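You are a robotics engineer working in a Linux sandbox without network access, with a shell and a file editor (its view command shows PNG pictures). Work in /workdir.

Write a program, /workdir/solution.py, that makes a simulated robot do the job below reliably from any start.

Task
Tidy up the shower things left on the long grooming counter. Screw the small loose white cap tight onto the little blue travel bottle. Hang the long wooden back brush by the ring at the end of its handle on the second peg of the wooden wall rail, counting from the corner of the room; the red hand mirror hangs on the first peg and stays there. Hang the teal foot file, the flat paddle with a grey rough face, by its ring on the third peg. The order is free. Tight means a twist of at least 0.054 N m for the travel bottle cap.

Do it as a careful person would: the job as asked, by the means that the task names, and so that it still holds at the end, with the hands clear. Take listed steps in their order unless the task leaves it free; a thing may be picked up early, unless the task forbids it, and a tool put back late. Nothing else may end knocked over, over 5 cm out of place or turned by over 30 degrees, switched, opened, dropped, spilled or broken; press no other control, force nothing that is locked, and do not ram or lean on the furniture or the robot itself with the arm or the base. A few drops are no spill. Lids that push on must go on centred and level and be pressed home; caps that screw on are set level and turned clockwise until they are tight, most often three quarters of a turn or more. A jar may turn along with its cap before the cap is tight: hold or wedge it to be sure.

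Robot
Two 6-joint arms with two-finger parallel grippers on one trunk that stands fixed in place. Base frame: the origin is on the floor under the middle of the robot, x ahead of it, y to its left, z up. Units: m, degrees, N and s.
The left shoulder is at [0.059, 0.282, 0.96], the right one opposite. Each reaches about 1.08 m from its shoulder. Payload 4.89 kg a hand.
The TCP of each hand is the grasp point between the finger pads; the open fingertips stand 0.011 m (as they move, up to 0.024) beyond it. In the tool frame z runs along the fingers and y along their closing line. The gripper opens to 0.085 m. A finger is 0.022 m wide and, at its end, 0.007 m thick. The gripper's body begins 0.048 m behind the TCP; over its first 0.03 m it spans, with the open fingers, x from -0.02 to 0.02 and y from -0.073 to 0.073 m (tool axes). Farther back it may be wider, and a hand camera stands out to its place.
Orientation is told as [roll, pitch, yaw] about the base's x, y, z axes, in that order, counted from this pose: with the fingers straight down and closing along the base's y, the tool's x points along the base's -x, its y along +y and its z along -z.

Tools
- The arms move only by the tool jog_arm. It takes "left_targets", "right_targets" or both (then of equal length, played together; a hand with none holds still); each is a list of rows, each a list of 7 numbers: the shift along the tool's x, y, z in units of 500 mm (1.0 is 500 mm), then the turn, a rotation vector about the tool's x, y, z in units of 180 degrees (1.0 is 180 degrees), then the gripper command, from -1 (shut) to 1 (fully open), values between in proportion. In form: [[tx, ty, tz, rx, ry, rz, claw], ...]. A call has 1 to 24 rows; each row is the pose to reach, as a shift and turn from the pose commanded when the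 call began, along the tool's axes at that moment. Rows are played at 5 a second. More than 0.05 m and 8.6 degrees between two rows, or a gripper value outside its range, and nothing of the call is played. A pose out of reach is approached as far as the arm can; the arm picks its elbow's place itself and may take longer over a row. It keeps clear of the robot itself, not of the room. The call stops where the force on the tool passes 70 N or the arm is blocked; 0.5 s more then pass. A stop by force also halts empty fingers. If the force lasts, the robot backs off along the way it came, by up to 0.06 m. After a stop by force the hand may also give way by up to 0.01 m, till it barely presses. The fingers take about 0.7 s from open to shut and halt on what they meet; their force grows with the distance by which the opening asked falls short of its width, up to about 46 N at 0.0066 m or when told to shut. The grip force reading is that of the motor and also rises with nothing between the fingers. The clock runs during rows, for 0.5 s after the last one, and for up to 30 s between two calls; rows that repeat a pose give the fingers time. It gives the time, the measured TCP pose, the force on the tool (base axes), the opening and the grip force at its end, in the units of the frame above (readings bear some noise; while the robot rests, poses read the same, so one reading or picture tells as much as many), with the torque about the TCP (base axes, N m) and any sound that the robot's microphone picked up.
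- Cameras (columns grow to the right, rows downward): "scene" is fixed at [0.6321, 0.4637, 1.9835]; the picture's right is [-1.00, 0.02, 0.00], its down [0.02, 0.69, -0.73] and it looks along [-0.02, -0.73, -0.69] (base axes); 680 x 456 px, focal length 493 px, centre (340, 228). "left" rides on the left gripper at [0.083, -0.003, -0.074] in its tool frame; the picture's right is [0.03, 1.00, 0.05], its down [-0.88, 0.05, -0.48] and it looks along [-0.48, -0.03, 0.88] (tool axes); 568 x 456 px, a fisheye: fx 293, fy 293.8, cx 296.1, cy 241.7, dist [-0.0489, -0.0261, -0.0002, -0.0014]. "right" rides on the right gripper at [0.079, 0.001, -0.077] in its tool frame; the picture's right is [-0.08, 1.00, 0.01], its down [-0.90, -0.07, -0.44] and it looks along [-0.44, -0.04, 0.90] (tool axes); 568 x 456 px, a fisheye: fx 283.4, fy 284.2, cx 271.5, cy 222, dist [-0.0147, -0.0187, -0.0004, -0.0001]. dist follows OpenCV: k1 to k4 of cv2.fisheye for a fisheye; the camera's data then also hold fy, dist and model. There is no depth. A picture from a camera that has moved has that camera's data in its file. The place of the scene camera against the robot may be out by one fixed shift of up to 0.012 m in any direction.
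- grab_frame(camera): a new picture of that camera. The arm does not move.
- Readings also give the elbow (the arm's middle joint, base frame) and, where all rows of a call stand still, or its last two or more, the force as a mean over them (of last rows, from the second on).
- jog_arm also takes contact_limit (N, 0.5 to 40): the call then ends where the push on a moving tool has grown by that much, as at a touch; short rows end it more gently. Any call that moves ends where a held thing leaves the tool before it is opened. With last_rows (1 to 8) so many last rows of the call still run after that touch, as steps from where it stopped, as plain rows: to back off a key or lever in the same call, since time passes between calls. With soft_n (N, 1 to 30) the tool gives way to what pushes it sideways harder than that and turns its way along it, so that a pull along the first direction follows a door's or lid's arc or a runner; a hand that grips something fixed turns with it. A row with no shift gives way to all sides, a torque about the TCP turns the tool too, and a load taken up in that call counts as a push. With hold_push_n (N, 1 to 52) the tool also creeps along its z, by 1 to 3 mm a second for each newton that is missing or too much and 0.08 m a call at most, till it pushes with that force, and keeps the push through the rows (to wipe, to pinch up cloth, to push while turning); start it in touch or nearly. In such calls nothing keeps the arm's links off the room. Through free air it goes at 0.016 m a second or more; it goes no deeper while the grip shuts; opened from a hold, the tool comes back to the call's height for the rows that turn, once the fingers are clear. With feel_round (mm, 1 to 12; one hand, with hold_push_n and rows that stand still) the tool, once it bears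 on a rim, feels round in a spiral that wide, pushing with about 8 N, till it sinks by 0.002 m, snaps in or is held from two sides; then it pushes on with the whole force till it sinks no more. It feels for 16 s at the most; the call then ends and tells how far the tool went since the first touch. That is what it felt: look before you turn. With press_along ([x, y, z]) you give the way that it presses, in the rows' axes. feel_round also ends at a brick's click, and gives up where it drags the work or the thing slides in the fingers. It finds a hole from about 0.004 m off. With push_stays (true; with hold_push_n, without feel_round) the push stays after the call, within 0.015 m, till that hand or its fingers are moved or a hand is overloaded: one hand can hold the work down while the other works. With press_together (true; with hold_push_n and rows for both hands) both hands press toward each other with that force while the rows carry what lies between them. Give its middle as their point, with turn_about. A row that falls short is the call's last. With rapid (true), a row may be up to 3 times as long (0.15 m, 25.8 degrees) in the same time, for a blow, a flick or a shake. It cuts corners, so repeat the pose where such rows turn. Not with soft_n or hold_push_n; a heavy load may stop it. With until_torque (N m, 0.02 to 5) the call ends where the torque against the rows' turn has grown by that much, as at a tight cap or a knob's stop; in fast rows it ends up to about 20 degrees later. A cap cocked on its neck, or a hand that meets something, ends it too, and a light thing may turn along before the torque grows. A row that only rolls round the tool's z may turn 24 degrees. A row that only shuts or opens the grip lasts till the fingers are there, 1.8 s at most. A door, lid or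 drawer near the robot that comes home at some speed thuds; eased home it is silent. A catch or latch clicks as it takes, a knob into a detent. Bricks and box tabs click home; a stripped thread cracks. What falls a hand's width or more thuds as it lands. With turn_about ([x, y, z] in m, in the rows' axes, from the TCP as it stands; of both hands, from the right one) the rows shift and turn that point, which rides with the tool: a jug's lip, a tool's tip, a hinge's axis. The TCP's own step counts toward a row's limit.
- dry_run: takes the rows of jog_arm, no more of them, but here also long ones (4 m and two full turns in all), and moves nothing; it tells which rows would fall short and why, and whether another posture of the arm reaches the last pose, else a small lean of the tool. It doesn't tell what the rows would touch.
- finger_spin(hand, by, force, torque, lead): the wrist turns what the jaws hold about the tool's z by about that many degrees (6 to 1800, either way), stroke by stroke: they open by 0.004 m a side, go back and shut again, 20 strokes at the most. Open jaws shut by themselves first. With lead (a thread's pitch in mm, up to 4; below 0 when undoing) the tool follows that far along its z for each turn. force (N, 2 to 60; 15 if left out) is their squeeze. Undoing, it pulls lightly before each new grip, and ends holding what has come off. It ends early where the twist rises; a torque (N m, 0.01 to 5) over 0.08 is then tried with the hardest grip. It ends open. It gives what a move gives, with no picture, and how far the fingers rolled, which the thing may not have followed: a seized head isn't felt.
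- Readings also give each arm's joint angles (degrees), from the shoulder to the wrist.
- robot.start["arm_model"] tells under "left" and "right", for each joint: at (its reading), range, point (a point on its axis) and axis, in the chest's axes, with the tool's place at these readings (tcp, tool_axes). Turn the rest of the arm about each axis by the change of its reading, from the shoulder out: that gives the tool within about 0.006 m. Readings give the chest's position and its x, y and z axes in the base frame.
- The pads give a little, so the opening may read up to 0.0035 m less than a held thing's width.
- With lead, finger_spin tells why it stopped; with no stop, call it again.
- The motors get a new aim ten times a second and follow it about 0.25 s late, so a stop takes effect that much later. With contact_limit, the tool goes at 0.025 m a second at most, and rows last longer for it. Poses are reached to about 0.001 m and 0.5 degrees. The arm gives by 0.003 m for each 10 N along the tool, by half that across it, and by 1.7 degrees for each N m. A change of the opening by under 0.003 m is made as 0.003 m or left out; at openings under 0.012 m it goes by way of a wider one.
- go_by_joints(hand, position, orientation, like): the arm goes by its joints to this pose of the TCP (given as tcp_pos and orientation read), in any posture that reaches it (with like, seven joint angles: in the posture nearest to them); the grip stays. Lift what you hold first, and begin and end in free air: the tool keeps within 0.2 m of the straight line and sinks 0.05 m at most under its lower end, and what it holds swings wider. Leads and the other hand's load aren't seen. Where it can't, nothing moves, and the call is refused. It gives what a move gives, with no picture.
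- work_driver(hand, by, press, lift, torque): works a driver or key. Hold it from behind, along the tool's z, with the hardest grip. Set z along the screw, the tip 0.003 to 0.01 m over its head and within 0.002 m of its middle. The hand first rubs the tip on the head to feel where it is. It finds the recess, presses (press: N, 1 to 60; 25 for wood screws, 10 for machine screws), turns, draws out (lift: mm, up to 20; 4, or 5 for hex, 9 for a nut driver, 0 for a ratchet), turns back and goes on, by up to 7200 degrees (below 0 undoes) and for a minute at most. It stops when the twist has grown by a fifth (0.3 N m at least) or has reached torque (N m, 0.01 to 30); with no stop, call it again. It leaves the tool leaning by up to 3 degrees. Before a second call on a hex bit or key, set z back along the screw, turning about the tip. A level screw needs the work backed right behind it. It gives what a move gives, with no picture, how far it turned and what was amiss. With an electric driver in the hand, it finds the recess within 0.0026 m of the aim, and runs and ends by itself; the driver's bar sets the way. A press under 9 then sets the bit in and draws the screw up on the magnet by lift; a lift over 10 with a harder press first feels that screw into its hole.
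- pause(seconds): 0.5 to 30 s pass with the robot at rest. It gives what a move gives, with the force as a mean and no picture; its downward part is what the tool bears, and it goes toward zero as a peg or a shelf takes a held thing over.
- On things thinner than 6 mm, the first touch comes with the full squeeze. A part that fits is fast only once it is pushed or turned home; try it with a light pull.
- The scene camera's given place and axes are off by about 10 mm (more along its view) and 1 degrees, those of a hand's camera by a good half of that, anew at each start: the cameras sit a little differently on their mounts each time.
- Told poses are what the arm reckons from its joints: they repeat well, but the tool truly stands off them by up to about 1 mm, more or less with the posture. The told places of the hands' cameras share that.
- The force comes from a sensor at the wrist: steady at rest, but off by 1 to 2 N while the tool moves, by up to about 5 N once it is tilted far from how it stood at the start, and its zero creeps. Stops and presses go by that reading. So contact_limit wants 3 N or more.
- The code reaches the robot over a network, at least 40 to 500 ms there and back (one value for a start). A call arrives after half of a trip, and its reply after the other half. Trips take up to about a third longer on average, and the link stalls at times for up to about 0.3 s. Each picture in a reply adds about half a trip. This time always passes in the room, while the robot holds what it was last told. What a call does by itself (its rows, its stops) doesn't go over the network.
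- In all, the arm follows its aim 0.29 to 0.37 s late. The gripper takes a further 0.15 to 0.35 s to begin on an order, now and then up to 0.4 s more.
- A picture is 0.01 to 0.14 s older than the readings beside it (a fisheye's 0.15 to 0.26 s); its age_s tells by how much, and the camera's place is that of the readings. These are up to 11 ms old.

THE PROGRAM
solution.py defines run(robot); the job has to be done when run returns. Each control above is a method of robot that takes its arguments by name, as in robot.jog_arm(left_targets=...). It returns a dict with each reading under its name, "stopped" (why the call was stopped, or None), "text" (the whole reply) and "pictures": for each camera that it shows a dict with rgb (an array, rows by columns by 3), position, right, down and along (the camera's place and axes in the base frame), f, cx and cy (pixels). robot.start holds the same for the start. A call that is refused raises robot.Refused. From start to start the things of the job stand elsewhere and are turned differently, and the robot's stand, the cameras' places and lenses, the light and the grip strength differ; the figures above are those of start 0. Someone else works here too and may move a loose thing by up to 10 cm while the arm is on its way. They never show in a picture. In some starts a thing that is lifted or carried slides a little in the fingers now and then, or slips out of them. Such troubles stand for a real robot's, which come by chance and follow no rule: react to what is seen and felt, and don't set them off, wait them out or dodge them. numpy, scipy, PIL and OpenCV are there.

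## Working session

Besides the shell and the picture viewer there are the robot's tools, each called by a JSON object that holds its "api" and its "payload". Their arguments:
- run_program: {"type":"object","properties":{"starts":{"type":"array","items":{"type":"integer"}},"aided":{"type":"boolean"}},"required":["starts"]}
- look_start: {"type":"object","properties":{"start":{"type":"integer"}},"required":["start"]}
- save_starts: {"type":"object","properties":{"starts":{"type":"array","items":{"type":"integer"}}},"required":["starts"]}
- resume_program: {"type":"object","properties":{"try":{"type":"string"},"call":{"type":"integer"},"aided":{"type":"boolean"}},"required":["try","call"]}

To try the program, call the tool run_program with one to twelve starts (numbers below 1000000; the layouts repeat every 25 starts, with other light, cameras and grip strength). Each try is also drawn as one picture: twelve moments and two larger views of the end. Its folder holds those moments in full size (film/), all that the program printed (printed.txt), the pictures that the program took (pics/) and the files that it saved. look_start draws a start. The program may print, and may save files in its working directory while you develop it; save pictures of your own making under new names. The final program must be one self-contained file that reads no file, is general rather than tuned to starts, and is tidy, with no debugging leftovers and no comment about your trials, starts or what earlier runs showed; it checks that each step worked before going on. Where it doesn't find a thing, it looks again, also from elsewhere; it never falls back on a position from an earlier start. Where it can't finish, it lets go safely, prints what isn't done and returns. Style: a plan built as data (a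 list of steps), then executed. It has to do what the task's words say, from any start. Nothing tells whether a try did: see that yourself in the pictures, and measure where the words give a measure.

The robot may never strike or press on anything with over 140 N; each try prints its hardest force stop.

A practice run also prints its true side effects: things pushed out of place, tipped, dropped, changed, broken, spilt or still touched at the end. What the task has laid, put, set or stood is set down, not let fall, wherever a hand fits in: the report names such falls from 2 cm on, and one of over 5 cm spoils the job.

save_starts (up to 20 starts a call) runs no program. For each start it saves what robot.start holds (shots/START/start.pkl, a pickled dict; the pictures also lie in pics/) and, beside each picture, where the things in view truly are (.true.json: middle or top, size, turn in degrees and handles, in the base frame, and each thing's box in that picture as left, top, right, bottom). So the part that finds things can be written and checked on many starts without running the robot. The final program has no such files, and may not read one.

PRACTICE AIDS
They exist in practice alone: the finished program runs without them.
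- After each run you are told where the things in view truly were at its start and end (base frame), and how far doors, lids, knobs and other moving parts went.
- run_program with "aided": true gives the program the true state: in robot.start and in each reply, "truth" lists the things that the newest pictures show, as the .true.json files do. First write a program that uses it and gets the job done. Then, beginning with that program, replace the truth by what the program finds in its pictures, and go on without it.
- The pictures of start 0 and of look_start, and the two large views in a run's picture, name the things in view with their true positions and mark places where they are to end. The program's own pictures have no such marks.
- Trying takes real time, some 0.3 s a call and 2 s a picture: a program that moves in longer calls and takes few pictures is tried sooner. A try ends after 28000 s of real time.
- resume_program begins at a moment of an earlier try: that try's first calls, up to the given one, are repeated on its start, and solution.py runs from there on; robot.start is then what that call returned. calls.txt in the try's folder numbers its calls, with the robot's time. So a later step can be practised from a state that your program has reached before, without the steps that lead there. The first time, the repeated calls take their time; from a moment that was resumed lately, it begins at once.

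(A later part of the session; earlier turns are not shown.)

```bash
cd /workdir/dev && cat p0_head.py p1_geometry.py p2_view.py p3_room.py
```

```text
"""Caps the travel bottle and hangs the back brush and the foot file on the wall rail.

The right hand does the looking and the carrying; the left hand holds the bottle for the last twist.
Lengths are in metres, angles in degrees. The room frame has its origin on the counter where the front
edge meets the rail's wall, with x into the counter, y out of that wall and z up.
"""
import copy
import itertools
from dataclasses import dataclass, replace

import cv2
import numpy as np
from scipy import ndimage
from scipy.optimize import least_squares
from scipy.spatial.transform import Rotation

X, Y, UP = np.eye(3)
FINGERS_DOWN = np.diag([-1.0, 1.0, -1.0])
EYE = np.array([0.08, 0.0, -0.077])
FINGERTIPS = 0.023
MIRROR = np.diag([1.0, -1.0, 1.0])
LIGHT, RED, BLUE = range(3)
COUNTER = (-0.03, 0.6), (0.02, 1.05)


class Setback(Exception):
    """A step did not come out as it should."""
def unit(v):
    v = np.asarray(v, float)
    return v / np.linalg.norm(v, axis=-1, keepdims=True)


def turn(axis, degrees):
    return Rotation.from_rotvec(unit(axis) * np.radians(degrees)).as_matrix()


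def heading(degrees):
    return np.array([np.cos(np.radians(degrees)), np.sin(np.radians(degrees)), 0.0])


def bearing(direction):
    return np.degrees(np.arctan2(direction[1], direction[0]))


def frame(origin, z, x):
    """A pose with the given z axis and an x axis as near to x as can be."""
    z = unit(z)
    y = unit(np.cross(z, x))
    return pose(origin, np.column_stack([np.cross(y, z), y, z]))


def pose(origin=(0, 0, 0), axes=np.eye(3)):
    result = np.eye(4)
    result[:3, :3], result[:3, 3] = axes, origin
    return result


def shifted(start, by):
    return pose(start[:3, 3] + by, start[:3, :3])


def yawed(start, degrees):
    return pose(start[:3, 3], turn(UP, degrees) @ start[:3, :3])


def carry(transform, points):
    return np.asarray(points) @ transform[:3, :3].T + transform[:3, 3]


def gap(a, b):
    """Distance in metres and angle in degrees between two poses."""
    cosine = (np.trace(a[:3, :3].T @ b[:3, :3]) - 1) / 2
    return np.linalg.norm(a[:3, 3] - b[:3, 3]), np.degrees(np.arccos(np.clip(cosine, -1, 1)))


def line(a, b, step=0.04, angle=7.5):
    """Poses along the straight way from a to b, without a."""
    distance, degrees = gap(a, b)
    count = max(1, int(np.ceil(max(distance / step, degrees / angle))))
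    spin = Rotation.from_matrix(a[:3, :3].T @ b[:3, :3]).as_rotvec()
    return [pose(a[:3, 3] + (b[:3, 3] - a[:3, 3]) * k / count,
                 a[:3, :3] @ Rotation.from_rotvec(spin * k / count).as_matrix())
            for k in range(1, count + 1)]


class Chain:
    """Closed-form kinematics of one arm; the left arm is the right one's mirror image."""

    def __init__(self, start, side):
        model = start["arm_model"][side]
        self.flip = np.eye(3) if side == "right" else MIRROR
        point = np.array(model["point"]) @ self.flip
        across, wrist = np.array(model["axis"][1]) @ self.flip, np.array(model["axis"][5]) @ self.flip
        self.root = point[0] + np.array(start["chest position"]) @ self.flip
        self.upper = np.linalg.norm(np.cross(point[3] - point[1], across))
        self.fore = np.linalg.norm(np.cross(point[4] - point[3], across))
        self.offset = abs((point[5] - point[0]) @ across)
        self.link = abs((point[6] - point[5]) @ wrist)
        self.hand = np.linalg.norm(np.cross(np.array(model["tcp"]) @ self.flip - point[5], wrist))
        self.limits = np.delete(np.array(model["range"]), 2, axis=0)

    def bones(self, joints):
        a = np.radians(joints)
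        out = np.array([np.cos(a[0]), np.sin(a[0]), 0])
        across = np.array([-out[1], out[0], 0])
        elbow = self.root + self.upper * (out * np.sin(a[1]) + UP * np.cos(a[1]))
        wrist = elbow + self.fore * (out * np.sin(a[1] + a[2]) + UP * np.cos(a[1] + a[2]))
        dip = a[1] + a[2] - a[3]
        link = out * np.cos(dip) - UP * np.sin(dip)
        z = -(out * np.sin(dip) + UP * np.cos(dip)) * np.sin(a[4]) + across * np.cos(a[4])
        x = -link * np.cos(a[5]) - np.cross(z, link) * np.sin(a[5])
        centre = wrist + self.offset * across + self.link * link
        return [v @ self.flip for v in (self.root, elbow, wrist, centre, across, z, x)]

    def forward(self, joints):
        *_, centre, _, z, x = self.bones(joints)
        return frame(centre + self.hand * z, z, x)

    def inverse(self, tool, wrist_sign=1):
        x, z, tcp = tool[:3, 0] @ self.flip, tool[:3, 2] @ self.flip, tool[:3, 3] @ self.flip
        centre = tcp - self.hand * z - self.root
        radius = np.hypot(centre[0], centre[1])
        if radius < self.offset + 0.02:
            return None
        swing = np.arctan2(centre[1], centre[0]) - np.arcsin(self.offset / radius)
        out = np.array([np.cos(swing), np.sin(swing), 0])
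        across = np.array([-out[1], out[0], 0])
        bend = wrist_sign * np.arccos(np.clip(z @ across, -1, 1))
        dip = np.arctan2(-wrist_sign * (z @ out), -wrist_sign * z[2])
        link = out * np.cos(dip) - UP * np.sin(dip)
        roll = np.arctan2(-x @ np.cross(z, link), -x @ link)
        wrist = centre - self.link * link
        ahead, height = wrist @ out, wrist[2]
        cosine = (ahead ** 2 + height ** 2 - self.upper ** 2 - self.fore ** 2) / (2 * self.upper * self.fore)
        if abs(cosine) > 1:
            return None
        elbow = np.arccos(cosine)
        lift = np.arctan2(ahead, height) - np.arctan2(self.fore * np.sin(elbow), self.upper + self.fore * cosine)
        joints = np.degrees([swing, lift, elbow, lift + elbow - dip, bend, roll])
        joints[3] = (joints[3] - self.limits[3, 0]) % 360 + self.limits[3, 0]
        return joints if np.all((joints >= self.limits[:, 0]) & (joints <= self.limits[:, 1])) else None
def tones_of(rgb):
    """Colours as logarithmic light, redness and blueness."""
    red, green, blue = np.moveaxis(np.log(np.maximum(rgb, 0) + 12), -1, 0)
    return np.stack([(red + green + blue) / 3, red - green, blue - green], axis=-1)


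class View:
    """One picture with the geometry of its camera."""

    def __init__(self, picture, mount, tool):
        self.rgb, self.tool = np.ascontiguousarray(picture["rgb"], dtype=np.float32), tool
        self.told = frame(picture["position"], picture["along"], picture["right"])
        self.focal = np.array([picture["f"], picture.get("fy", picture["f"])], float)
        self.centre = np.array([picture["cx"], picture["cy"]], float)
        self.dist = picture["dist"] if picture.get("model") == "fisheye" else None
        self.remount(mount)
        self.open = self._open_pixels(self.project(carry(tool, (0.017, 0, FINGERTIPS)))[1])

    def _open_pixels(self, fingers_from):
        """Where neither the black gripper nor the lens's rim is in the way."""
        peak = cv2.blur(self.rgb.max(axis=2), (3, 3))
        dark = ndimage.binary_opening(peak < 0.3 * np.percentile(peak, 70), iterations=3)
        rows, columns = np.indices(dark.shape)
        dark &= (rows > fingers_from) | (np.hypot(columns - self.centre[0], rows - self.centre[1]) > 0.8 * self.focal[0])
        labels, _ = ndimage.label(dark)
        outer = np.concatenate([labels[-1], labels[0, :5], labels[0, -5:]])
        hidden = ndimage.binary_dilation(dark & np.isin(labels, outer), iterations=12)
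        return ~ndimage.binary_erosion(hidden, iterations=5, border_value=1)

    def remount(self, mount):
        """Corrects the told camera pose by a shift and a rotation vector in its own axes."""
        self.eye = carry(self.told, mount[:3])
        self.axes = self.told[:3, :3] @ Rotation.from_rotvec(mount[3:6]).as_matrix()

    def _stretch(self, angle):
        return 1 + sum(k * angle ** (2 * n + 2) for n, k in enumerate(self.dist))

    def project(self, points):
        local = (np.asarray(points, float) - self.eye) @ self.axes
        if self.dist is None:
            return local[..., :2] / np.maximum(local[..., 2:], 1e-6) * self.focal + self.centre
        radius = np.maximum(np.linalg.norm(local[..., :2], axis=-1, keepdims=True), 1e-9)
        angle = np.arctan2(radius, local[..., 2:])
        return local[..., :2] / radius * angle * self._stretch(np.minimum(angle, 1.2)) * self.focal + self.centre

    def rays(self, pixels):
        flat = (np.asarray(pixels, float) - self.centre) / self.focal
        if self.dist is not None:
            angle = radius = np.maximum(np.linalg.norm(flat, axis=-1, keepdims=True), 1e-9)
            for _ in range(10):
                angle = np.minimum(radius / self._stretch(np.minimum(angle, 1.2)), 1.5)
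            flat = flat / radius * np.tan(angle)
        return unit(np.concatenate([flat, np.ones_like(flat[..., :1])], axis=-1) @ self.axes.T)

    def at_height(self, pixels, height):
        rays = self.rays(pixels)
        return self.eye + rays * (height - self.eye[2]) / np.minimum(rays[..., 2:], -1e-3)

    def read(self, pixels):
        """The colours at a grid of pixels, and whether each one lies in the open."""
        grid = np.asarray(pixels, np.float32)
        rgb = cv2.remap(self.rgb, grid, None, cv2.INTER_CUBIC, borderMode=cv2.BORDER_REPLICATE)
        return rgb, cv2.remap(self.open.astype(np.uint8), grid, None, cv2.INTER_NEAREST) > 0

    def sample(self, points):
        """The tones at a grid of points, and whether each one lies in the open."""
        rgb, seen = self.read(self.project(points))
        return tones_of(rgb), seen


def lattice(plane, xs, ys, cell):
    """Points on the x-y plane of a pose; columns run along its x and rows along its y."""
    x, y = np.meshgrid(np.arange(*xs, cell), np.arange(*ys, cell))
    return carry(plane, np.dstack([x, y, np.zeros_like(x)]))


def smooth(image, sigma):
    return cv2.GaussianBlur(np.asarray(image, np.float32), (0, 0), sigma)


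def peak_of(score):
    return np.unravel_index(np.argmax(score), score.shape)


def tempered(misses):
    """Misses, one to a row, shrunk so that the large ones count for little in a least-squares fit."""
    squares = np.sum(misses ** 2, axis=-1, keepdims=True) + 1e-12
    return (misses * np.sqrt(np.log1p(squares) / squares)).ravel()
def counter_height(first, second):
    """The level at which most of two pictures from above agree."""
    rows, columns = first.open.shape
    pixels = np.dstack(np.meshgrid(np.arange(0, columns, 2.0), np.arange(0, rows, 2.0)))
    rays = first.rays(pixels)
    steep = rays[..., 2] < -0.55

    def grain(tones):
        return tones[..., LIGHT] - smooth(tones[..., LIGHT], 1.5)

    tones, seen = first.read(pixels)
    ours = grain(tones)
    heights = np.arange(0.70, 1.02, 0.005)
    likeness = []
    for height in heights:
        tones, also = second.sample(first.eye + rays * (height - first.eye[2]) / np.minimum(rays[..., 2:], -0.1))
        theirs = grain(tones)
        spread = np.sqrt(smooth(ours ** 2, 3) * smooth(theirs ** 2, 3)) + 1e-6
        likeness.append(smooth(ours * theirs, 3) / spread * (seen & also & steep))
    votes = np.argmax(likeness, axis=0)[np.max(likeness, axis=0) > 0.6]
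    return heights[1 + np.argmax(ndimage.gaussian_filter1d(np.bincount(votes, minlength=len(heights))[1:-1] * 1.0, 1))]


def find_room(views, height, yaws):
    """The room frame, from the corner where the counter meets the yellow wall and the white cabinet front."""
    cell, best = 0.005, (0.0, None)
    below = np.array([*views[0].eye[:2], height])
    for yaw in yaws:
        points = lattice(pose(below, turn(UP, yaw)), (-0.2, 1.1), (-0.9, 0.8), cell)
        front, wall = 0, 0
        for view in views:
            tones, seen = view.sample(points)
            tones = smooth(tones, 1)
            warm = tones[..., RED] - 0.5 * tones[..., BLUE]
            pink = tones[..., RED] + tones[..., BLUE]
            front += np.clip(np.roll(warm, -1, 1) - np.roll(warm, 2, 1), -0.1, 0.1) * seen
            wall += np.clip(np.roll(pink, -2, 0) - np.roll(pink, 2, 0), -0.2, 0.2) * seen
        front = ndimage.uniform_filter1d(front, 121, axis=0, origin=-60, mode="constant")
        wall = ndimage.uniform_filter1d(wall, 61, axis=1, origin=-30, mode="constant")
        score = np.maximum(front, 0) * np.maximum(wall, 0) / (0.02 * len(views) ** 2)
        if score.max() > best[0]:
            best = score.max(), pose(points[peak_of(score)], turn(UP, yaw))
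    if best[0] < 0.12:
        raise Setback("the counter's corner is not to be seen")
    return best[1] @ pose(X * 0.025)


class Calibration:
    """How the hand camera sits on its bracket, found from marks on the counter that several pictures share."""

    def __init__(self, room):
        self.room, self.height, self.doubt = room, room[2, 3], 0.03
        self.mount = np.zeros(6)
        self.views, self.marks, self.pairs = [], [], []

    def add(self, view):
        points = lattice(self.room, (0.02, 0.42), (0.1, 0.9), 0.001)
        tones, seen = view.sample(points)
        light = tones[..., LIGHT] - smooth(tones[..., LIGHT], 20)
        keys, prints = cv2.SIFT_create(2500, contrastThreshold=0.012).detectAndCompute(
            np.clip(140 + 200 * light, 0, 255).astype(np.uint8), seen.astype(np.uint8))
        if len(keys) < 20:
            return
        spots = points[0, 0] + (np.array([key.pt for key in keys]) - 0.25) * 0.001 @ self.room[:3, :2].T
        for other, (their_pixels, their_spots, their_prints) in zip(self.views, self.marks):
            same = [(a.queryIdx, a.trainIdx) for a, b in cv2.BFMatcher().knnMatch(prints, their_prints, k=2)
                    if a.distance < 0.75 * b.distance
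                    and np.linalg.norm(spots[a.queryIdx] - their_spots[a.trainIdx]) < 0.06]
            if len(same) > 10:
                ours, theirs = np.transpose(same)
                self.pairs.append((view, view.project(spots[ours]), other, their_pixels[theirs]))
        self.views.append(view)
        self.marks.append((view.project(spots), spots, prints))

    def _misses(self, guess):
        for view in self.views:
            view.remount(guess)
        return np.concatenate([other.project(view.at_height(ours, guess[6])) - theirs
                               for view, ours, other, theirs in self.pairs])

    def solve(self):
        if len(self.pairs) < 3:
            raise Setback("the pictures of the counter share too few marks")
        guess = np.append(self.mount, self.height)
        expected, doubt = np.append(np.zeros(6), self.height), np.append(np.full(6, 0.015), self.doubt)
        for scale in (10, 3, 1, 0.5):
            guess = least_squares(lambda g: np.append(tempered(self._misses(g) / scale), (g - expected) / doubt),
                                  guess, x_scale=0.01, ftol=1e-5).x
        if np.median(np.abs(self._misses(guess))) > 1.5:
            raise Setback("the pictures of the counter do not agree")
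        self.mount, self.height = guess[:6], guess[6]


def bare_spots(views, room):
    """Points on the counter's front part, each with its distance from the edge and from all that lies there."""
    cell = 0.004
    points = lattice(room, (0.0, 0.46), (0.01, 0.9), cell)
    odd, count = 0, 0
    for view in views:
        tones, seen = view.sample(points)
        tones[~seen] = np.median(tones[seen], axis=0)
        usual = cv2.resize(ndimage.median_filter(tones[::4, ::4], (11, 11, 1)), seen.shape[::-1])
        odd += seen & (np.linalg.norm(smooth(tones - usual, 1) * (0.25, 1, 1), axis=2) > 0.08)
        count += seen
    return points, ndimage.distance_transform_edt(np.pad(2 * odd < count, 1))[1:-1, 1:-1] * cell
```

```bash
cd /workdir/dev && cat p4_shapes.py
```

```text
RING_OUTER, RING_INNER, HANDLE_THICKNESS = 0.018, 0.0115, 0.009
CAP_RADIUS, CAP_INNER, CAP_HEIGHT = 0.0104, 0.0083, 0.013
BOTTLE_RADIUS, BOTTLE_SHOULDER, BOTTLE_NECK, BOTTLE_HEIGHT = 0.015, 0.059, 0.071, 0.081
PEG_LENGTH, PEG_RADIUS, BALL_RADIUS = 0.063, 0.004, 0.0062


def spokes(count):
    return np.array([heading(angle) for angle in np.arange(count) * 360 / count])


def handle_outline(eye, half_width, neck, head):
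    """Outline of a flat thing with a ring at the origin and, toward -x, an oval head of the given half sizes."""
    outer, inner, oval = spokes(48), spokes(24), spokes(36)
    outer, oval = outer[outer[:, 0] > -0.75], oval[oval[:, 0] < 0.9]
    sides = np.repeat([-Y, Y], 24, axis=0)
    points = np.vstack([outer * RING_OUTER, inner * RING_INNER,
                        np.tile(np.outer(np.linspace(0.022, neck - 0.006, 24), -X), (2, 1)) + sides * half_width,
                        np.sign(oval) * np.abs(oval) ** 0.72 * (*head, 0) - X * (neck + head[0])])
    outward = np.vstack([outer, -inner, sides, unit(np.sign(oval) * np.abs(oval) ** 1.28 / (*head, 1))])
    side_seen = np.sum((eye - points) * outward, axis=1) > 0
    points[:, 2] = np.where(side_seen, -1, 1) * np.sign(eye[2]) * HANDLE_THICKNESS / 2
    return points, outward


def turned_outline(eye, profile):
    """Outline of a round, upright thing with the given (radius, height) profile, as seen from above."""
    levels = np.vstack([np.linspace(a, b, 2 + int((b[1] - a[1]) / 0.003))[:-1]
                        for a, b in zip(profile, profile[1:])] + [profile[-1]])
    outward = np.tile(spokes(60), (len(levels), 1))
    radius, height = np.repeat(levels, 60, axis=0).T
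    points = outward * radius[:, None] + UP * height[:, None]
    drop = eye[2] - levels[:, 1]
    cast = (points - eye)[:, :2] / (eye[2] - height)[:, None]
    clear = np.linalg.norm(cast[:, None] * drop[:, None] + eye[:2], axis=2) - levels[:, 0]
    keep = clear.min(axis=1) > -1e-5
    return points[keep], outward[keep]


def cap_top_outline(_eye):
    return spokes(48) * CAP_RADIUS + UP * CAP_HEIGHT, spokes(48)


def cap_rim_outline(_eye):
    around = spokes(32)
    return np.vstack([around * CAP_RADIUS, around * CAP_INNER]) + UP * CAP_HEIGHT, np.vstack([around, -around])


def lying_cap_outline(eye):
    """The lit part of the wall of a cap that lies with its axis along x."""
    facing = np.degrees(np.arctan2(-eye[1], eye[2] - CAP_RADIUS))
    around = np.array([turn(X, facing + angle)[:, 2] for angle in (-90, 90, *range(-55, 56, 10))])
    along = np.outer(np.linspace(-0.4, 0.4, 8), X * CAP_HEIGHT)
    points = [side * CAP_RADIUS + along for side in around[:2]]
    points += [around[2:] * CAP_RADIUS + end * CAP_HEIGHT / 2 for end in (X, -X)]
    return np.vstack(points) + UP * CAP_RADIUS, np.repeat([*around[:2], X, -X], (8, 8, 12, 12), axis=0)


def bottle_outline(eye, top=((0.0062, BOTTLE_NECK), (0.0062, BOTTLE_HEIGHT))):
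    """Shoulder and neck only, since the label makes poor edges."""
    points, outward = turned_outline(
        eye, [(BOTTLE_RADIUS, 0.05), (BOTTLE_RADIUS, BOTTLE_SHOULDER), (0.009, BOTTLE_NECK), *top])
    keep = points[:, 2] > BOTTLE_SHOULDER - 0.001
    return points[keep], outward[keep]


def capped_outline(eye):
    """The bottle's shoulder, up to the near rim of its cap."""
    rim = BOTTLE_NECK + 0.001
    points, outward = bottle_outline(eye, ((CAP_RADIUS, rim), (CAP_RADIUS, rim + CAP_HEIGHT)))
    keep, near = points[:, 2] < rim, spokes(48)[spokes(48) @ heading(bearing(eye)) > 0.3]
    return np.vstack([points[keep], near * CAP_RADIUS + UP * rim]), np.vstack([outward[keep], -near])


def lying_bottle_outline(eye):
    """Outline of a bottle that lies with its middle over the origin and its foot toward x."""
    facing = np.degrees(np.arctan2(-eye[1], eye[2] - BOTTLE_RADIUS))
    around = np.array([turn(X, facing + angle)[:, 2] for angle in (-90, 90, *range(-55, 56, 10))])
    levels = np.linspace(0.003, BOTTLE_HEIGHT - 0.001, 20)
    radii = np.interp(levels, (BOTTLE_SHOULDER, BOTTLE_NECK, BOTTLE_NECK + 1e-4), (BOTTLE_RADIUS, 0.009, 0.0062))
    points = [np.outer(radii, side) - np.outer(levels, X) for side in around[:2]]
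    points.append(around[2:] * BOTTLE_RADIUS * np.sign(BOTTLE_HEIGHT / 2 - eye[0]))
    return np.vstack(points) + (BOTTLE_HEIGHT / 2, 0, BOTTLE_RADIUS), np.repeat([*around[:2], X], (20, 20, 12), axis=0)


def peg_outline(eye):
    """Outline of a peg with its ball at the origin and its shaft toward -y."""
    around = spokes(32) @ frame((0, 0, 0), eye, Y)[:3, :3].T
    around = around[around @ unit(Y - unit(eye) * unit(eye)[1]) > -0.6]
    sides = np.repeat(unit([np.cross(eye, Y), np.cross(Y, eye)]), 14, axis=0)
    shaft = np.tile(np.outer(np.linspace(0.014, PEG_LENGTH - 0.012, 14), -Y), (2, 1))
    return np.vstack([around * BALL_RADIUS, shaft + sides * PEG_RADIUS]), np.vstack([around, sides])


@dataclass(frozen=True)
class Shape:
    """What a thing looks like and how it is gripped.

    hue weighs the tones so that the thing stands out by about contrast, and tint is its redness and blueness against
    the counter. circle gives the radius and height of a round part by which it is sought.
    """
    name: str
    outline: object
    hue: tuple
    contrast: float
    tint: tuple = None
    circle: tuple = None
    least_score: float = 0.0
    inset: float = 0.0025
    length: float = 0.0
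    neck: float = 0.0
    width: float = 0.0185
    round: bool = False
    thin_walled: bool = False

    @property
    def opening(self):
        return max(self.width + 0.016, 0.036)

    def has_tint(self, against_counter):
        return np.linalg.norm(against_counter[..., 1:] - self.tint, axis=-1) < max(0.3, 0.65 * np.hypot(*self.tint))


BRUSH = Shape("back brush", lambda eye: handle_outline(eye, 0.0098, 0.211, (0.053, 0.030)), (0.1, -1, -1), 0.08,
              tint=(0.01, -0.22), circle=(RING_OUTER, HANDLE_THICKNESS), least_score=0.27, length=0.317, neck=0.211)
FILE = Shape("foot file", lambda eye: handle_outline(eye, 0.008, 0.086, (0.048, 0.021)), (0, -1, 0), 0.2,
             tint=(-0.57, 0.22), circle=(RING_OUTER, HANDLE_THICKNESS), least_score=0.48, length=0.182, neck=0.086)
CAP = Shape("cap", cap_top_outline, (0.6, -1, 1), 0.15, tint=(-0.15, 0.18), circle=(CAP_RADIUS, CAP_HEIGHT),
            least_score=0.6, width=2 * CAP_RADIUS, round=True)
LYING_CAP = replace(CAP, outline=lying_cap_outline, circle=(0.0085, 0.015), round=False)
UPTURNED_CAP = replace(CAP, outline=cap_rim_outline, hue=(0.3, -0.7, 0.7), contrast=0.05, least_score=0.45, inset=0.001)
BOTTLE = Shape("bottle", bottle_outline, (-0.3, 0, 1), 0.35, tint=(-0.55, 0.7), circle=(BOTTLE_RADIUS, BOTTLE_SHOULDER),
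               least_score=0.3, width=2 * BOTTLE_RADIUS, round=True, thin_walled=True)
CAPPED_BOTTLE = replace(BOTTLE, outline=capped_outline)
LYING_BOTTLE = replace(BOTTLE, outline=lying_bottle_outline, circle=(BOTTLE_RADIUS, BOTTLE_RADIUS), round=False)
ON_COUNTER = BRUSH, FILE, CAP, LYING_CAP, UPTURNED_CAP, BOTTLE, CAPPED_BOTTLE, LYING_BOTTLE
PEG = Shape("peg", peg_outline, (-0.3, 1, -1), 0.25)


@dataclass
class Sighting:
    """Where a thing is, its size against its model, and the share of its outline that was found."""
    shape: Shape
    place: np.ndarray
    size: float = 1.0
    support: float = 0.0

    @property
    def point(self):
        return self.place[:3, 3]

    @property
    def squeeze(self):
        """The opening to ask for in order to hold the thing."""
        return self.shape.width * self.size - 0.004 if self.shape.thin_walled else 0.0


def traced(view, sighting):
    """The model's outline points, with their pixels and outward directions in a picture."""
    points, outward = sighting.shape.outline(carry(np.linalg.inv(sighting.place), view.eye) / sighting.size)
    pixels, beyond = view.project(carry(sighting.place, [points * sighting.size + outward * d for d in (0, 1e-4)]))
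    return points, pixels, unit(beyond - pixels)


def edges_near(view, shape, pixels, normals, reach):
    """For each outline pixel the best edge within reach along its normal, its strength, and whether it is in view."""
    steps = np.arange(-reach - 2, reach + 2.1, 0.5)
    rgb, seen = view.read(pixels[:, None] + normals[:, None] * steps[:, None])
    tones = ndimage.gaussian_filter1d(tones_of(rgb), 1, axis=1)
    fall = tones[:, 1:-5] - tones[:, 5:-1]
    slope = fall @ shape.hue if shape.hue else np.linalg.norm(fall * (0.6, 1, 1), axis=2)
    crest = (slope[:, 1:-1] >= slope[:, :-2]) & (slope[:, 1:-1] >= slope[:, 2:])
    merit = np.tanh(slope[:, 1:-1] / (2 * shape.contrast)) * crest
    rows, best = np.arange(len(pixels)), np.argmax(merit * (1 - 0.5 * (steps[4:-4] / reach) ** 2), axis=1)
    across = rgb[rows[:, None], best[:, None] + np.arange(9)]
    share = np.sum((across - across[:, -1:]) * (across[:, :1] - across[:, -1:]), axis=2)
    between = (np.clip(share / (share[:, :1] + 1e-6), 0, 1).sum(axis=1) - 4.5) / 2
    found = pixels + normals * (steps[best + 4] + np.clip(between, -0.8, 0.8))[:, None]
    return found, np.clip(3 * merit[rows, best] - 0.4, 0, 1), seen[:, len(steps) // 2]


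def fit(views, guess, freedom, reaches=(6, 3, 2)):
    """Lays the model's outline on the pictures' edges.

    freedom holds how far the guess may be out: three shifts and three turns in its own axes, and its size.
    """
    def moved(change):
        shift, spin, growth = np.split(change[:7] * freedom, [3, 6])
        return Sighting(guess.shape, guess.place @ pose(shift, Rotation.from_rotvec(np.radians(spin)).as_matrix()),
                        guess.size * (1 + growth[0]))

    def misses(change):
        now = moved(change)
        return np.concatenate([np.sum((view.project(carry(now.place, points * now.size)) - found) * normals, axis=1)
                               for view, (points, _, normals), (found, _, _) in zip(views, traces, edges)]
                              ) + 0.15 * change[7]

    change = np.zeros(8)
    for reach in reaches:
        traces = [traced(view, moved(change)) for view in views]
        edges = [edges_near(view, guess.shape, *trace[1:], reach) for view, trace in zip(views, traces)]
        seen = np.concatenate([edge[2] for edge in edges])
        weight = np.concatenate([edge[1] for edge in edges]) * seen
        change = least_squares(lambda c: np.append(weight * tempered(misses(c)[:, None] / (0.3 * reach)), c),
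                               change, ftol=1e-3, max_nfev=12).x
    result = moved(change)
    result.support = np.sum(weight * (np.abs(misses(change)) < 1.3)) / max(seen.sum(), 0.6 * len(seen))
    return result


def best_fit(views, guesses, freedom):
    """The best of the fits that begin at the guesses; a very good one ends the search."""
    best = replace(guesses[0], support=0.0)
    for guess in guesses:
        best = max(best, fit(views, guess, freedom, (8, 4, 2, 2)), key=lambda found: found.support)
        if best.support > 0.85:
            break
    return best


def outer_edges(shape, length, hue=None, contrast=0.06):
    """A long thing's outer edges up to a length from its ring; without a hue, before any background."""
    def outline(eye):
        points, outward = shape.outline(eye)
        outer = (np.hypot(points[:, 0], points[:, 1]) > RING_INNER + 0.001) & (points[:, 0] > -length)
        return points[outer], outward[outer]

    return replace(shape, outline=outline, hue=hue, contrast=contrast)


def between_fingers(shape):
    """The bottle's shape for use before the black gripper."""
    return replace(shape, hue=(0.1, -0.3, 0.8), contrast=0.15)


def circles_on(views, shape, points, cell):
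    """The likeliest places on a lattice for the shape's round part."""
    radius, height = shape.circle
    span = np.arange(-int(radius / cell) - 3, int(radius / cell) + 4) * cell
    offsets = np.array(np.meshgrid(span, span))
    distance = np.hypot(*offsets) + 1e-9
    band = np.exp(-((distance - radius) / (0.7 * cell)) ** 2)
    score, count = 0, 0
    for view in views:
        tones, seen = view.sample(points + UP * height)
        seen &= unit(view.eye - points)[..., 2] > 0.5
        slopes = np.array(np.gradient(smooth(tones @ shape.hue, 0.7))[::-1])
        alike = shape.has_tint(tones - np.median(tones[seen], axis=0))
        slopes *= (seen & alike) / np.hypot(np.hypot(*slopes), shape.contrast / 2)
        score -= sum(cv2.filter2D(slope, -1, offset / distance * band) for slope, offset in zip(slopes, offsets))
        count += seen
    score /= band.sum() * np.maximum(count, 0.6 * len(views))
    peaks = (score == ndimage.maximum_filter(score, 9)) & (score > max(0.15, 0.5 * score.max()))
    return points[peaks][np.argsort(-score[peaks])[:10]]


def salience(views, sighting, yaws=(0,)):
    """How clearly, from -1 to 1, the inside of the outline stands out, with the thing turned by each yaw."""
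    places = [yawed(sighting.place, yaw) for yaw in yaws]
    shape, score, count, total = sighting.shape, 0, 0, 0
    for view in views:
        points, outward = shape.outline(carry(np.linalg.inv(sighting.place), view.eye))
        (inside, seen), (outside, also) = (
            view.sample([carry(place, points * sighting.size + outward * by) for place in places])
            for by in (-shape.inset, 0.004))
        clear = np.tanh((inside - outside) @ shape.hue / shape.contrast) * shape.has_tint(inside - outside)
        score += np.sum(clear * (seen & also), axis=1)
        count += np.sum(seen & also, axis=1)
        total += len(points)
    return score / np.maximum(count, 0.6 * total)


def fit_on_counter(views, guess):
    lying = not guess.shape.round
    return fit(views, guess, (0.01, 0.01, 0, 0, 0, 8 * lying, 0 if guess.shape is LYING_BOTTLE else 0.02))


def candidates(views, shape, room):
    """Fits of a shape at its likeliest places on the counter."""
    for spot in circles_on(views, shape, lattice(room, *COUNTER, 0.002), 0.002):
        places = [pose(spot)]
        if shape.length:
            ring = pose(spot + UP * HANDLE_THICKNESS / 2)
            places = [yawed(ring, np.argmax(salience(views, Sighting(shape, ring), range(360))))]
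        elif shape is LYING_CAP:
            places = [pose(spot, turn(UP, yaw)) for yaw in range(0, 180, 20)]
        elif shape is LYING_BOTTLE:
            places = [pose(spot, turn(UP, yaw)) @ pose(X * by) for yaw in range(0, 360, 12) for by in (-0.025, 0.018)]
        guesses = [(salience(views, Sighting(shape, place))[0], place) for place in places]
        for clear, place in sorted(guesses, key=lambda guess: -guess[0])[:9]:
            if clear > 0.5 * shape.least_score:
                yield fit_on_counter(views, Sighting(shape, place))


def find_on_counter(views, name, room, last=None):
    """The best sighting of a thing on the counter, or None; given its last sighting, only one near to that."""
    def merit(found):
        score = found.support * salience(views, found)[0]
        moved = np.linalg.norm(found.point - last.point) if last else 0
        if score < found.shape.least_score or abs(found.size - 1) > 0.15 or moved > 0.14 + found.shape.length / 2:
            return 0
        return score + 0.3 * bool(last and moved < 0.012 and np.allclose(found.place[:, 2], last.place[:, 2]))

    sightings = [found for shape in ON_COUNTER if shape.name == name for found in candidates(views, shape, room)]
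    if last:
        sightings.append(fit_on_counter(views, last))
    return max(filter(merit, sightings), key=merit, default=None)


def silhouette(view, earlier, shape):
    """A copy of a picture that is light only where the shape's tint has come since an earlier one from that pose."""
    now, then = (tones_of(smooth(picture.rgb, 1)) for picture in (view, earlier))
    then += np.median((now - then)[view.open], axis=0)
    change = np.min([np.linalg.norm((now - np.roll(then, shift, (0, 1))) * (0.2, 1, 1), axis=2)
                     for shift in itertools.product(range(-2, 3), repeat=2)], axis=0)
    tinted = (now - np.median(now[view.open], axis=0))[..., 1:] @ shape.tint > 0.3 * np.dot(shape.tint, shape.tint)
    fresh = ndimage.binary_closing(ndimage.binary_opening((smooth(change, 1) > 0.07) & tinted), iterations=3)
    result = copy.copy(view)
    result.rgb = np.dstack([12 * smooth(ndimage.binary_fill_holes(fresh), 1)] * 3)
    return result


def hull_places(silhouettes, shape, room):
    """The likeliest poses of a long thing in the space that its silhouettes have in common."""
    cell = 0.005
    points = np.array([lattice(shifted(room, UP * z), (0, 0.6), (0, 0.8), cell) for z in np.arange(0, 0.13, cell)])
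    inside, count = 0, 0.5
    for view in silhouettes:
        rgb, seen = view.read(view.project(points.reshape(-1, points.shape[2], 3)))
        inside, count = inside + seen * rgb[..., 0] / 12, count + seen
    hull = np.reshape(inside / count, points.shape[:3]).T ** 2
    edge, outward = shape.outline(UP)
    within, around = ((edge + outward * by)[::3] * (1, 1, 0) for by in (-0.005, 0.015))

    def cover(place, ring):
        return ndimage.map_coordinates(hull, carry(place, ring).T / cell, order=1).mean()

    cells, places, distinct = np.argwhere(hull > 0.45) * cell, [], []
    for head, other in np.random.default_rng(0).choice(cells, (8000, 2)) if len(cells) else ():
        if np.linalg.norm((other - head)[:2]) > 0.05:
            along = unit(other - head)
            places.append(frame(head + along * (shape.length - 0.05), UP - along * along[2], along))
    for place in sorted(places, key=lambda place: 0.5 * cover(place, around) - cover(place, within)):
        if len(distinct) < 12 and all(np.any(np.greater(gap(place, other), (0.02, 6))) for other in distinct):
            distinct.append(place)
    return [room @ place for place in distinct]


def find_fallen(views, earlier, shape, room):
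    """The sighting of a long thing that has come to lie in any way since the earlier pictures, or None."""
    def settled(place):
        guess = Sighting(outer_edges(shape, shape.length, (1, 0, 0), 0.2), place)
        rough = fit(silhouettes, guess, (0.02, 0.02, 0.02, 20, 8, 8, 0), (16, 8, 4))
        rough.shape = outer_edges(shape, shape.length, contrast=0.1)
        return fit(views, rough, (0.005, 0.005, 0.005, 10, 3, 3, 0), (6, 4, 2))

    silhouettes = [silhouette(view, before, shape) for view, before in zip(views, earlier)]
    best = Sighting(shape, room)
    for place in hull_places(silhouettes, shape, room):
        best = max(best, settled(place), key=lambda found: found.support)
    for roll in (0, 45, -45, 90, 0):
        best = max(best, settled(best.place @ pose(axes=turn(X, roll))), key=lambda found: found.support)
    face_up = best.place @ pose(axes=turn(X, 180 * (best.place[2, 2] < 0)))
    return replace(best, shape=shape, place=face_up) if best.support > 0.68 else None


def hollowness(view, face):
    """How uneven the light is on the cap's face that lies in the x-y plane of a pose."""
    return np.std(view.sample(carry(face, np.linspace(0.2, 0.85, 6)[:, None, None] * spokes(24) * CAP_RADIUS))[0][..., LIGHT])


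def find_rail(view, room):
    """The middle of the rail in the room frame: a band of wood across the yellow wall."""
    points = lattice(frame((0, 0.015, 0), -Y, X), (0.0, 0.75), (0.25, 0.75), 0.005)
    tones, seen = view.sample(carry(room, points))
    pink = tones[..., RED] + tones[..., BLUE]
    wood = np.clip((pink - np.percentile(pink[seen], 35) - 0.08) / 0.1, 0, 1) * seen
    wood *= tones[..., RED] > np.median(tones[seen][:, RED]) + 0.05
    band = ndimage.uniform_filter(wood, (10, 80), mode="constant")
    score = band - np.maximum(np.roll(band, 13, axis=0), np.roll(band, -13, axis=0))
    if score.max() < 0.3:
        raise Setback("the rail is not to be seen")
    return points[peak_of(score)]


def find_pegs(views, room, rail):
    """The two pegs after the red mirror's, by their numbers, as poses of their balls with y out of the wall."""
    cell = 0.0025
    xs, ys, zs = rail[0] + np.array([-0.26, 0.26]), (-0.03, 0.13), rail[2] + np.arange(-0.04, 0.04, cell)
    points = np.array([lattice(shifted(room, UP * z), xs, ys, cell) for z in zs])
    brass, red, count = 1, 1, 0
    for view in views:
        tones, seen = view.sample(points.reshape(-1, points.shape[2], 3))
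        tones -= np.median(view.sample(lattice(room @ frame(rail, -Y, X), (-0.1, 0.1), (-0.015, 0.015), cell))[0], (0, 1))
        pink = tones[..., RED] + tones[..., BLUE]
        brass = brass * np.where(seen, np.clip(tones @ PEG.hue / 0.8, 0, 1) * (pink < 0.15), 1)
        red = red * np.where(seen, np.clip(pink / 0.4, 0, 1), 1)
        count = count + seen
    brass, red = (np.reshape(layer * (count > 1), points.shape[:3]) for layer in (brass, red))
    red = ndimage.uniform_filter(red, (12, 3, 5))
    if red.max() < 0.4:
        raise Setback("the red mirror is not to be seen")
    mirror = points[peak_of(red)]
    rods = ndimage.uniform_filter(brass, (3, 27, 3), mode="constant")
    peaks = (rods == ndimage.maximum_filter(rods, (len(zs) * 2, 130, 41))) & (rods > 0.25)
    pegs = []
    for middle in sorted(points[peaks], key=lambda point: -point @ room[:3, 0]):
        if (mirror - middle) @ room[:3, 0] > 0.05:
            found = max((fit(views, Sighting(PEG, pose(middle, room[:3, :3]) @ pose(Y * out)),
                             (0.01, 0.01, 0.01, 2, 0, 2, 0.03)) for out in (0.02, 0.028, 0.036)),
                        key=lambda sighting: sighting.support)
            pegs += [found.point] * bool(found.support > 0.68)
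    spacing = -np.diff(np.array([mirror] + pegs[:2]) @ room[:3, 0])
    if len(pegs) < 2 or np.ptp(spacing) > 0.03:
        raise Setback("the pegs beside the mirror are not to be seen")
    return {number: frame(ball, UP, pegs[0] - pegs[1]) for number, ball in enumerate(pegs[:2], 2)}


def hangs_on(view, peg):
    """Whether the two edges of a handle run down the wall under the peg."""
    tones, seen = view.sample(lattice(peg @ frame(-Y * 0.03, -Y, X), (-0.035, 0.035), (-0.085, -0.05), 0.001))
    steps = np.mean((tones[:, 4:] - tones[:, :-4]) * seen[:, 2:-2, None], axis=0)
    edges = np.linalg.norm(steps * (0.6, 1, 1), axis=1)
    return any(np.minimum(edges[width:], edges[:-width]).max() > 0.06 for width in range(11, 24))
```

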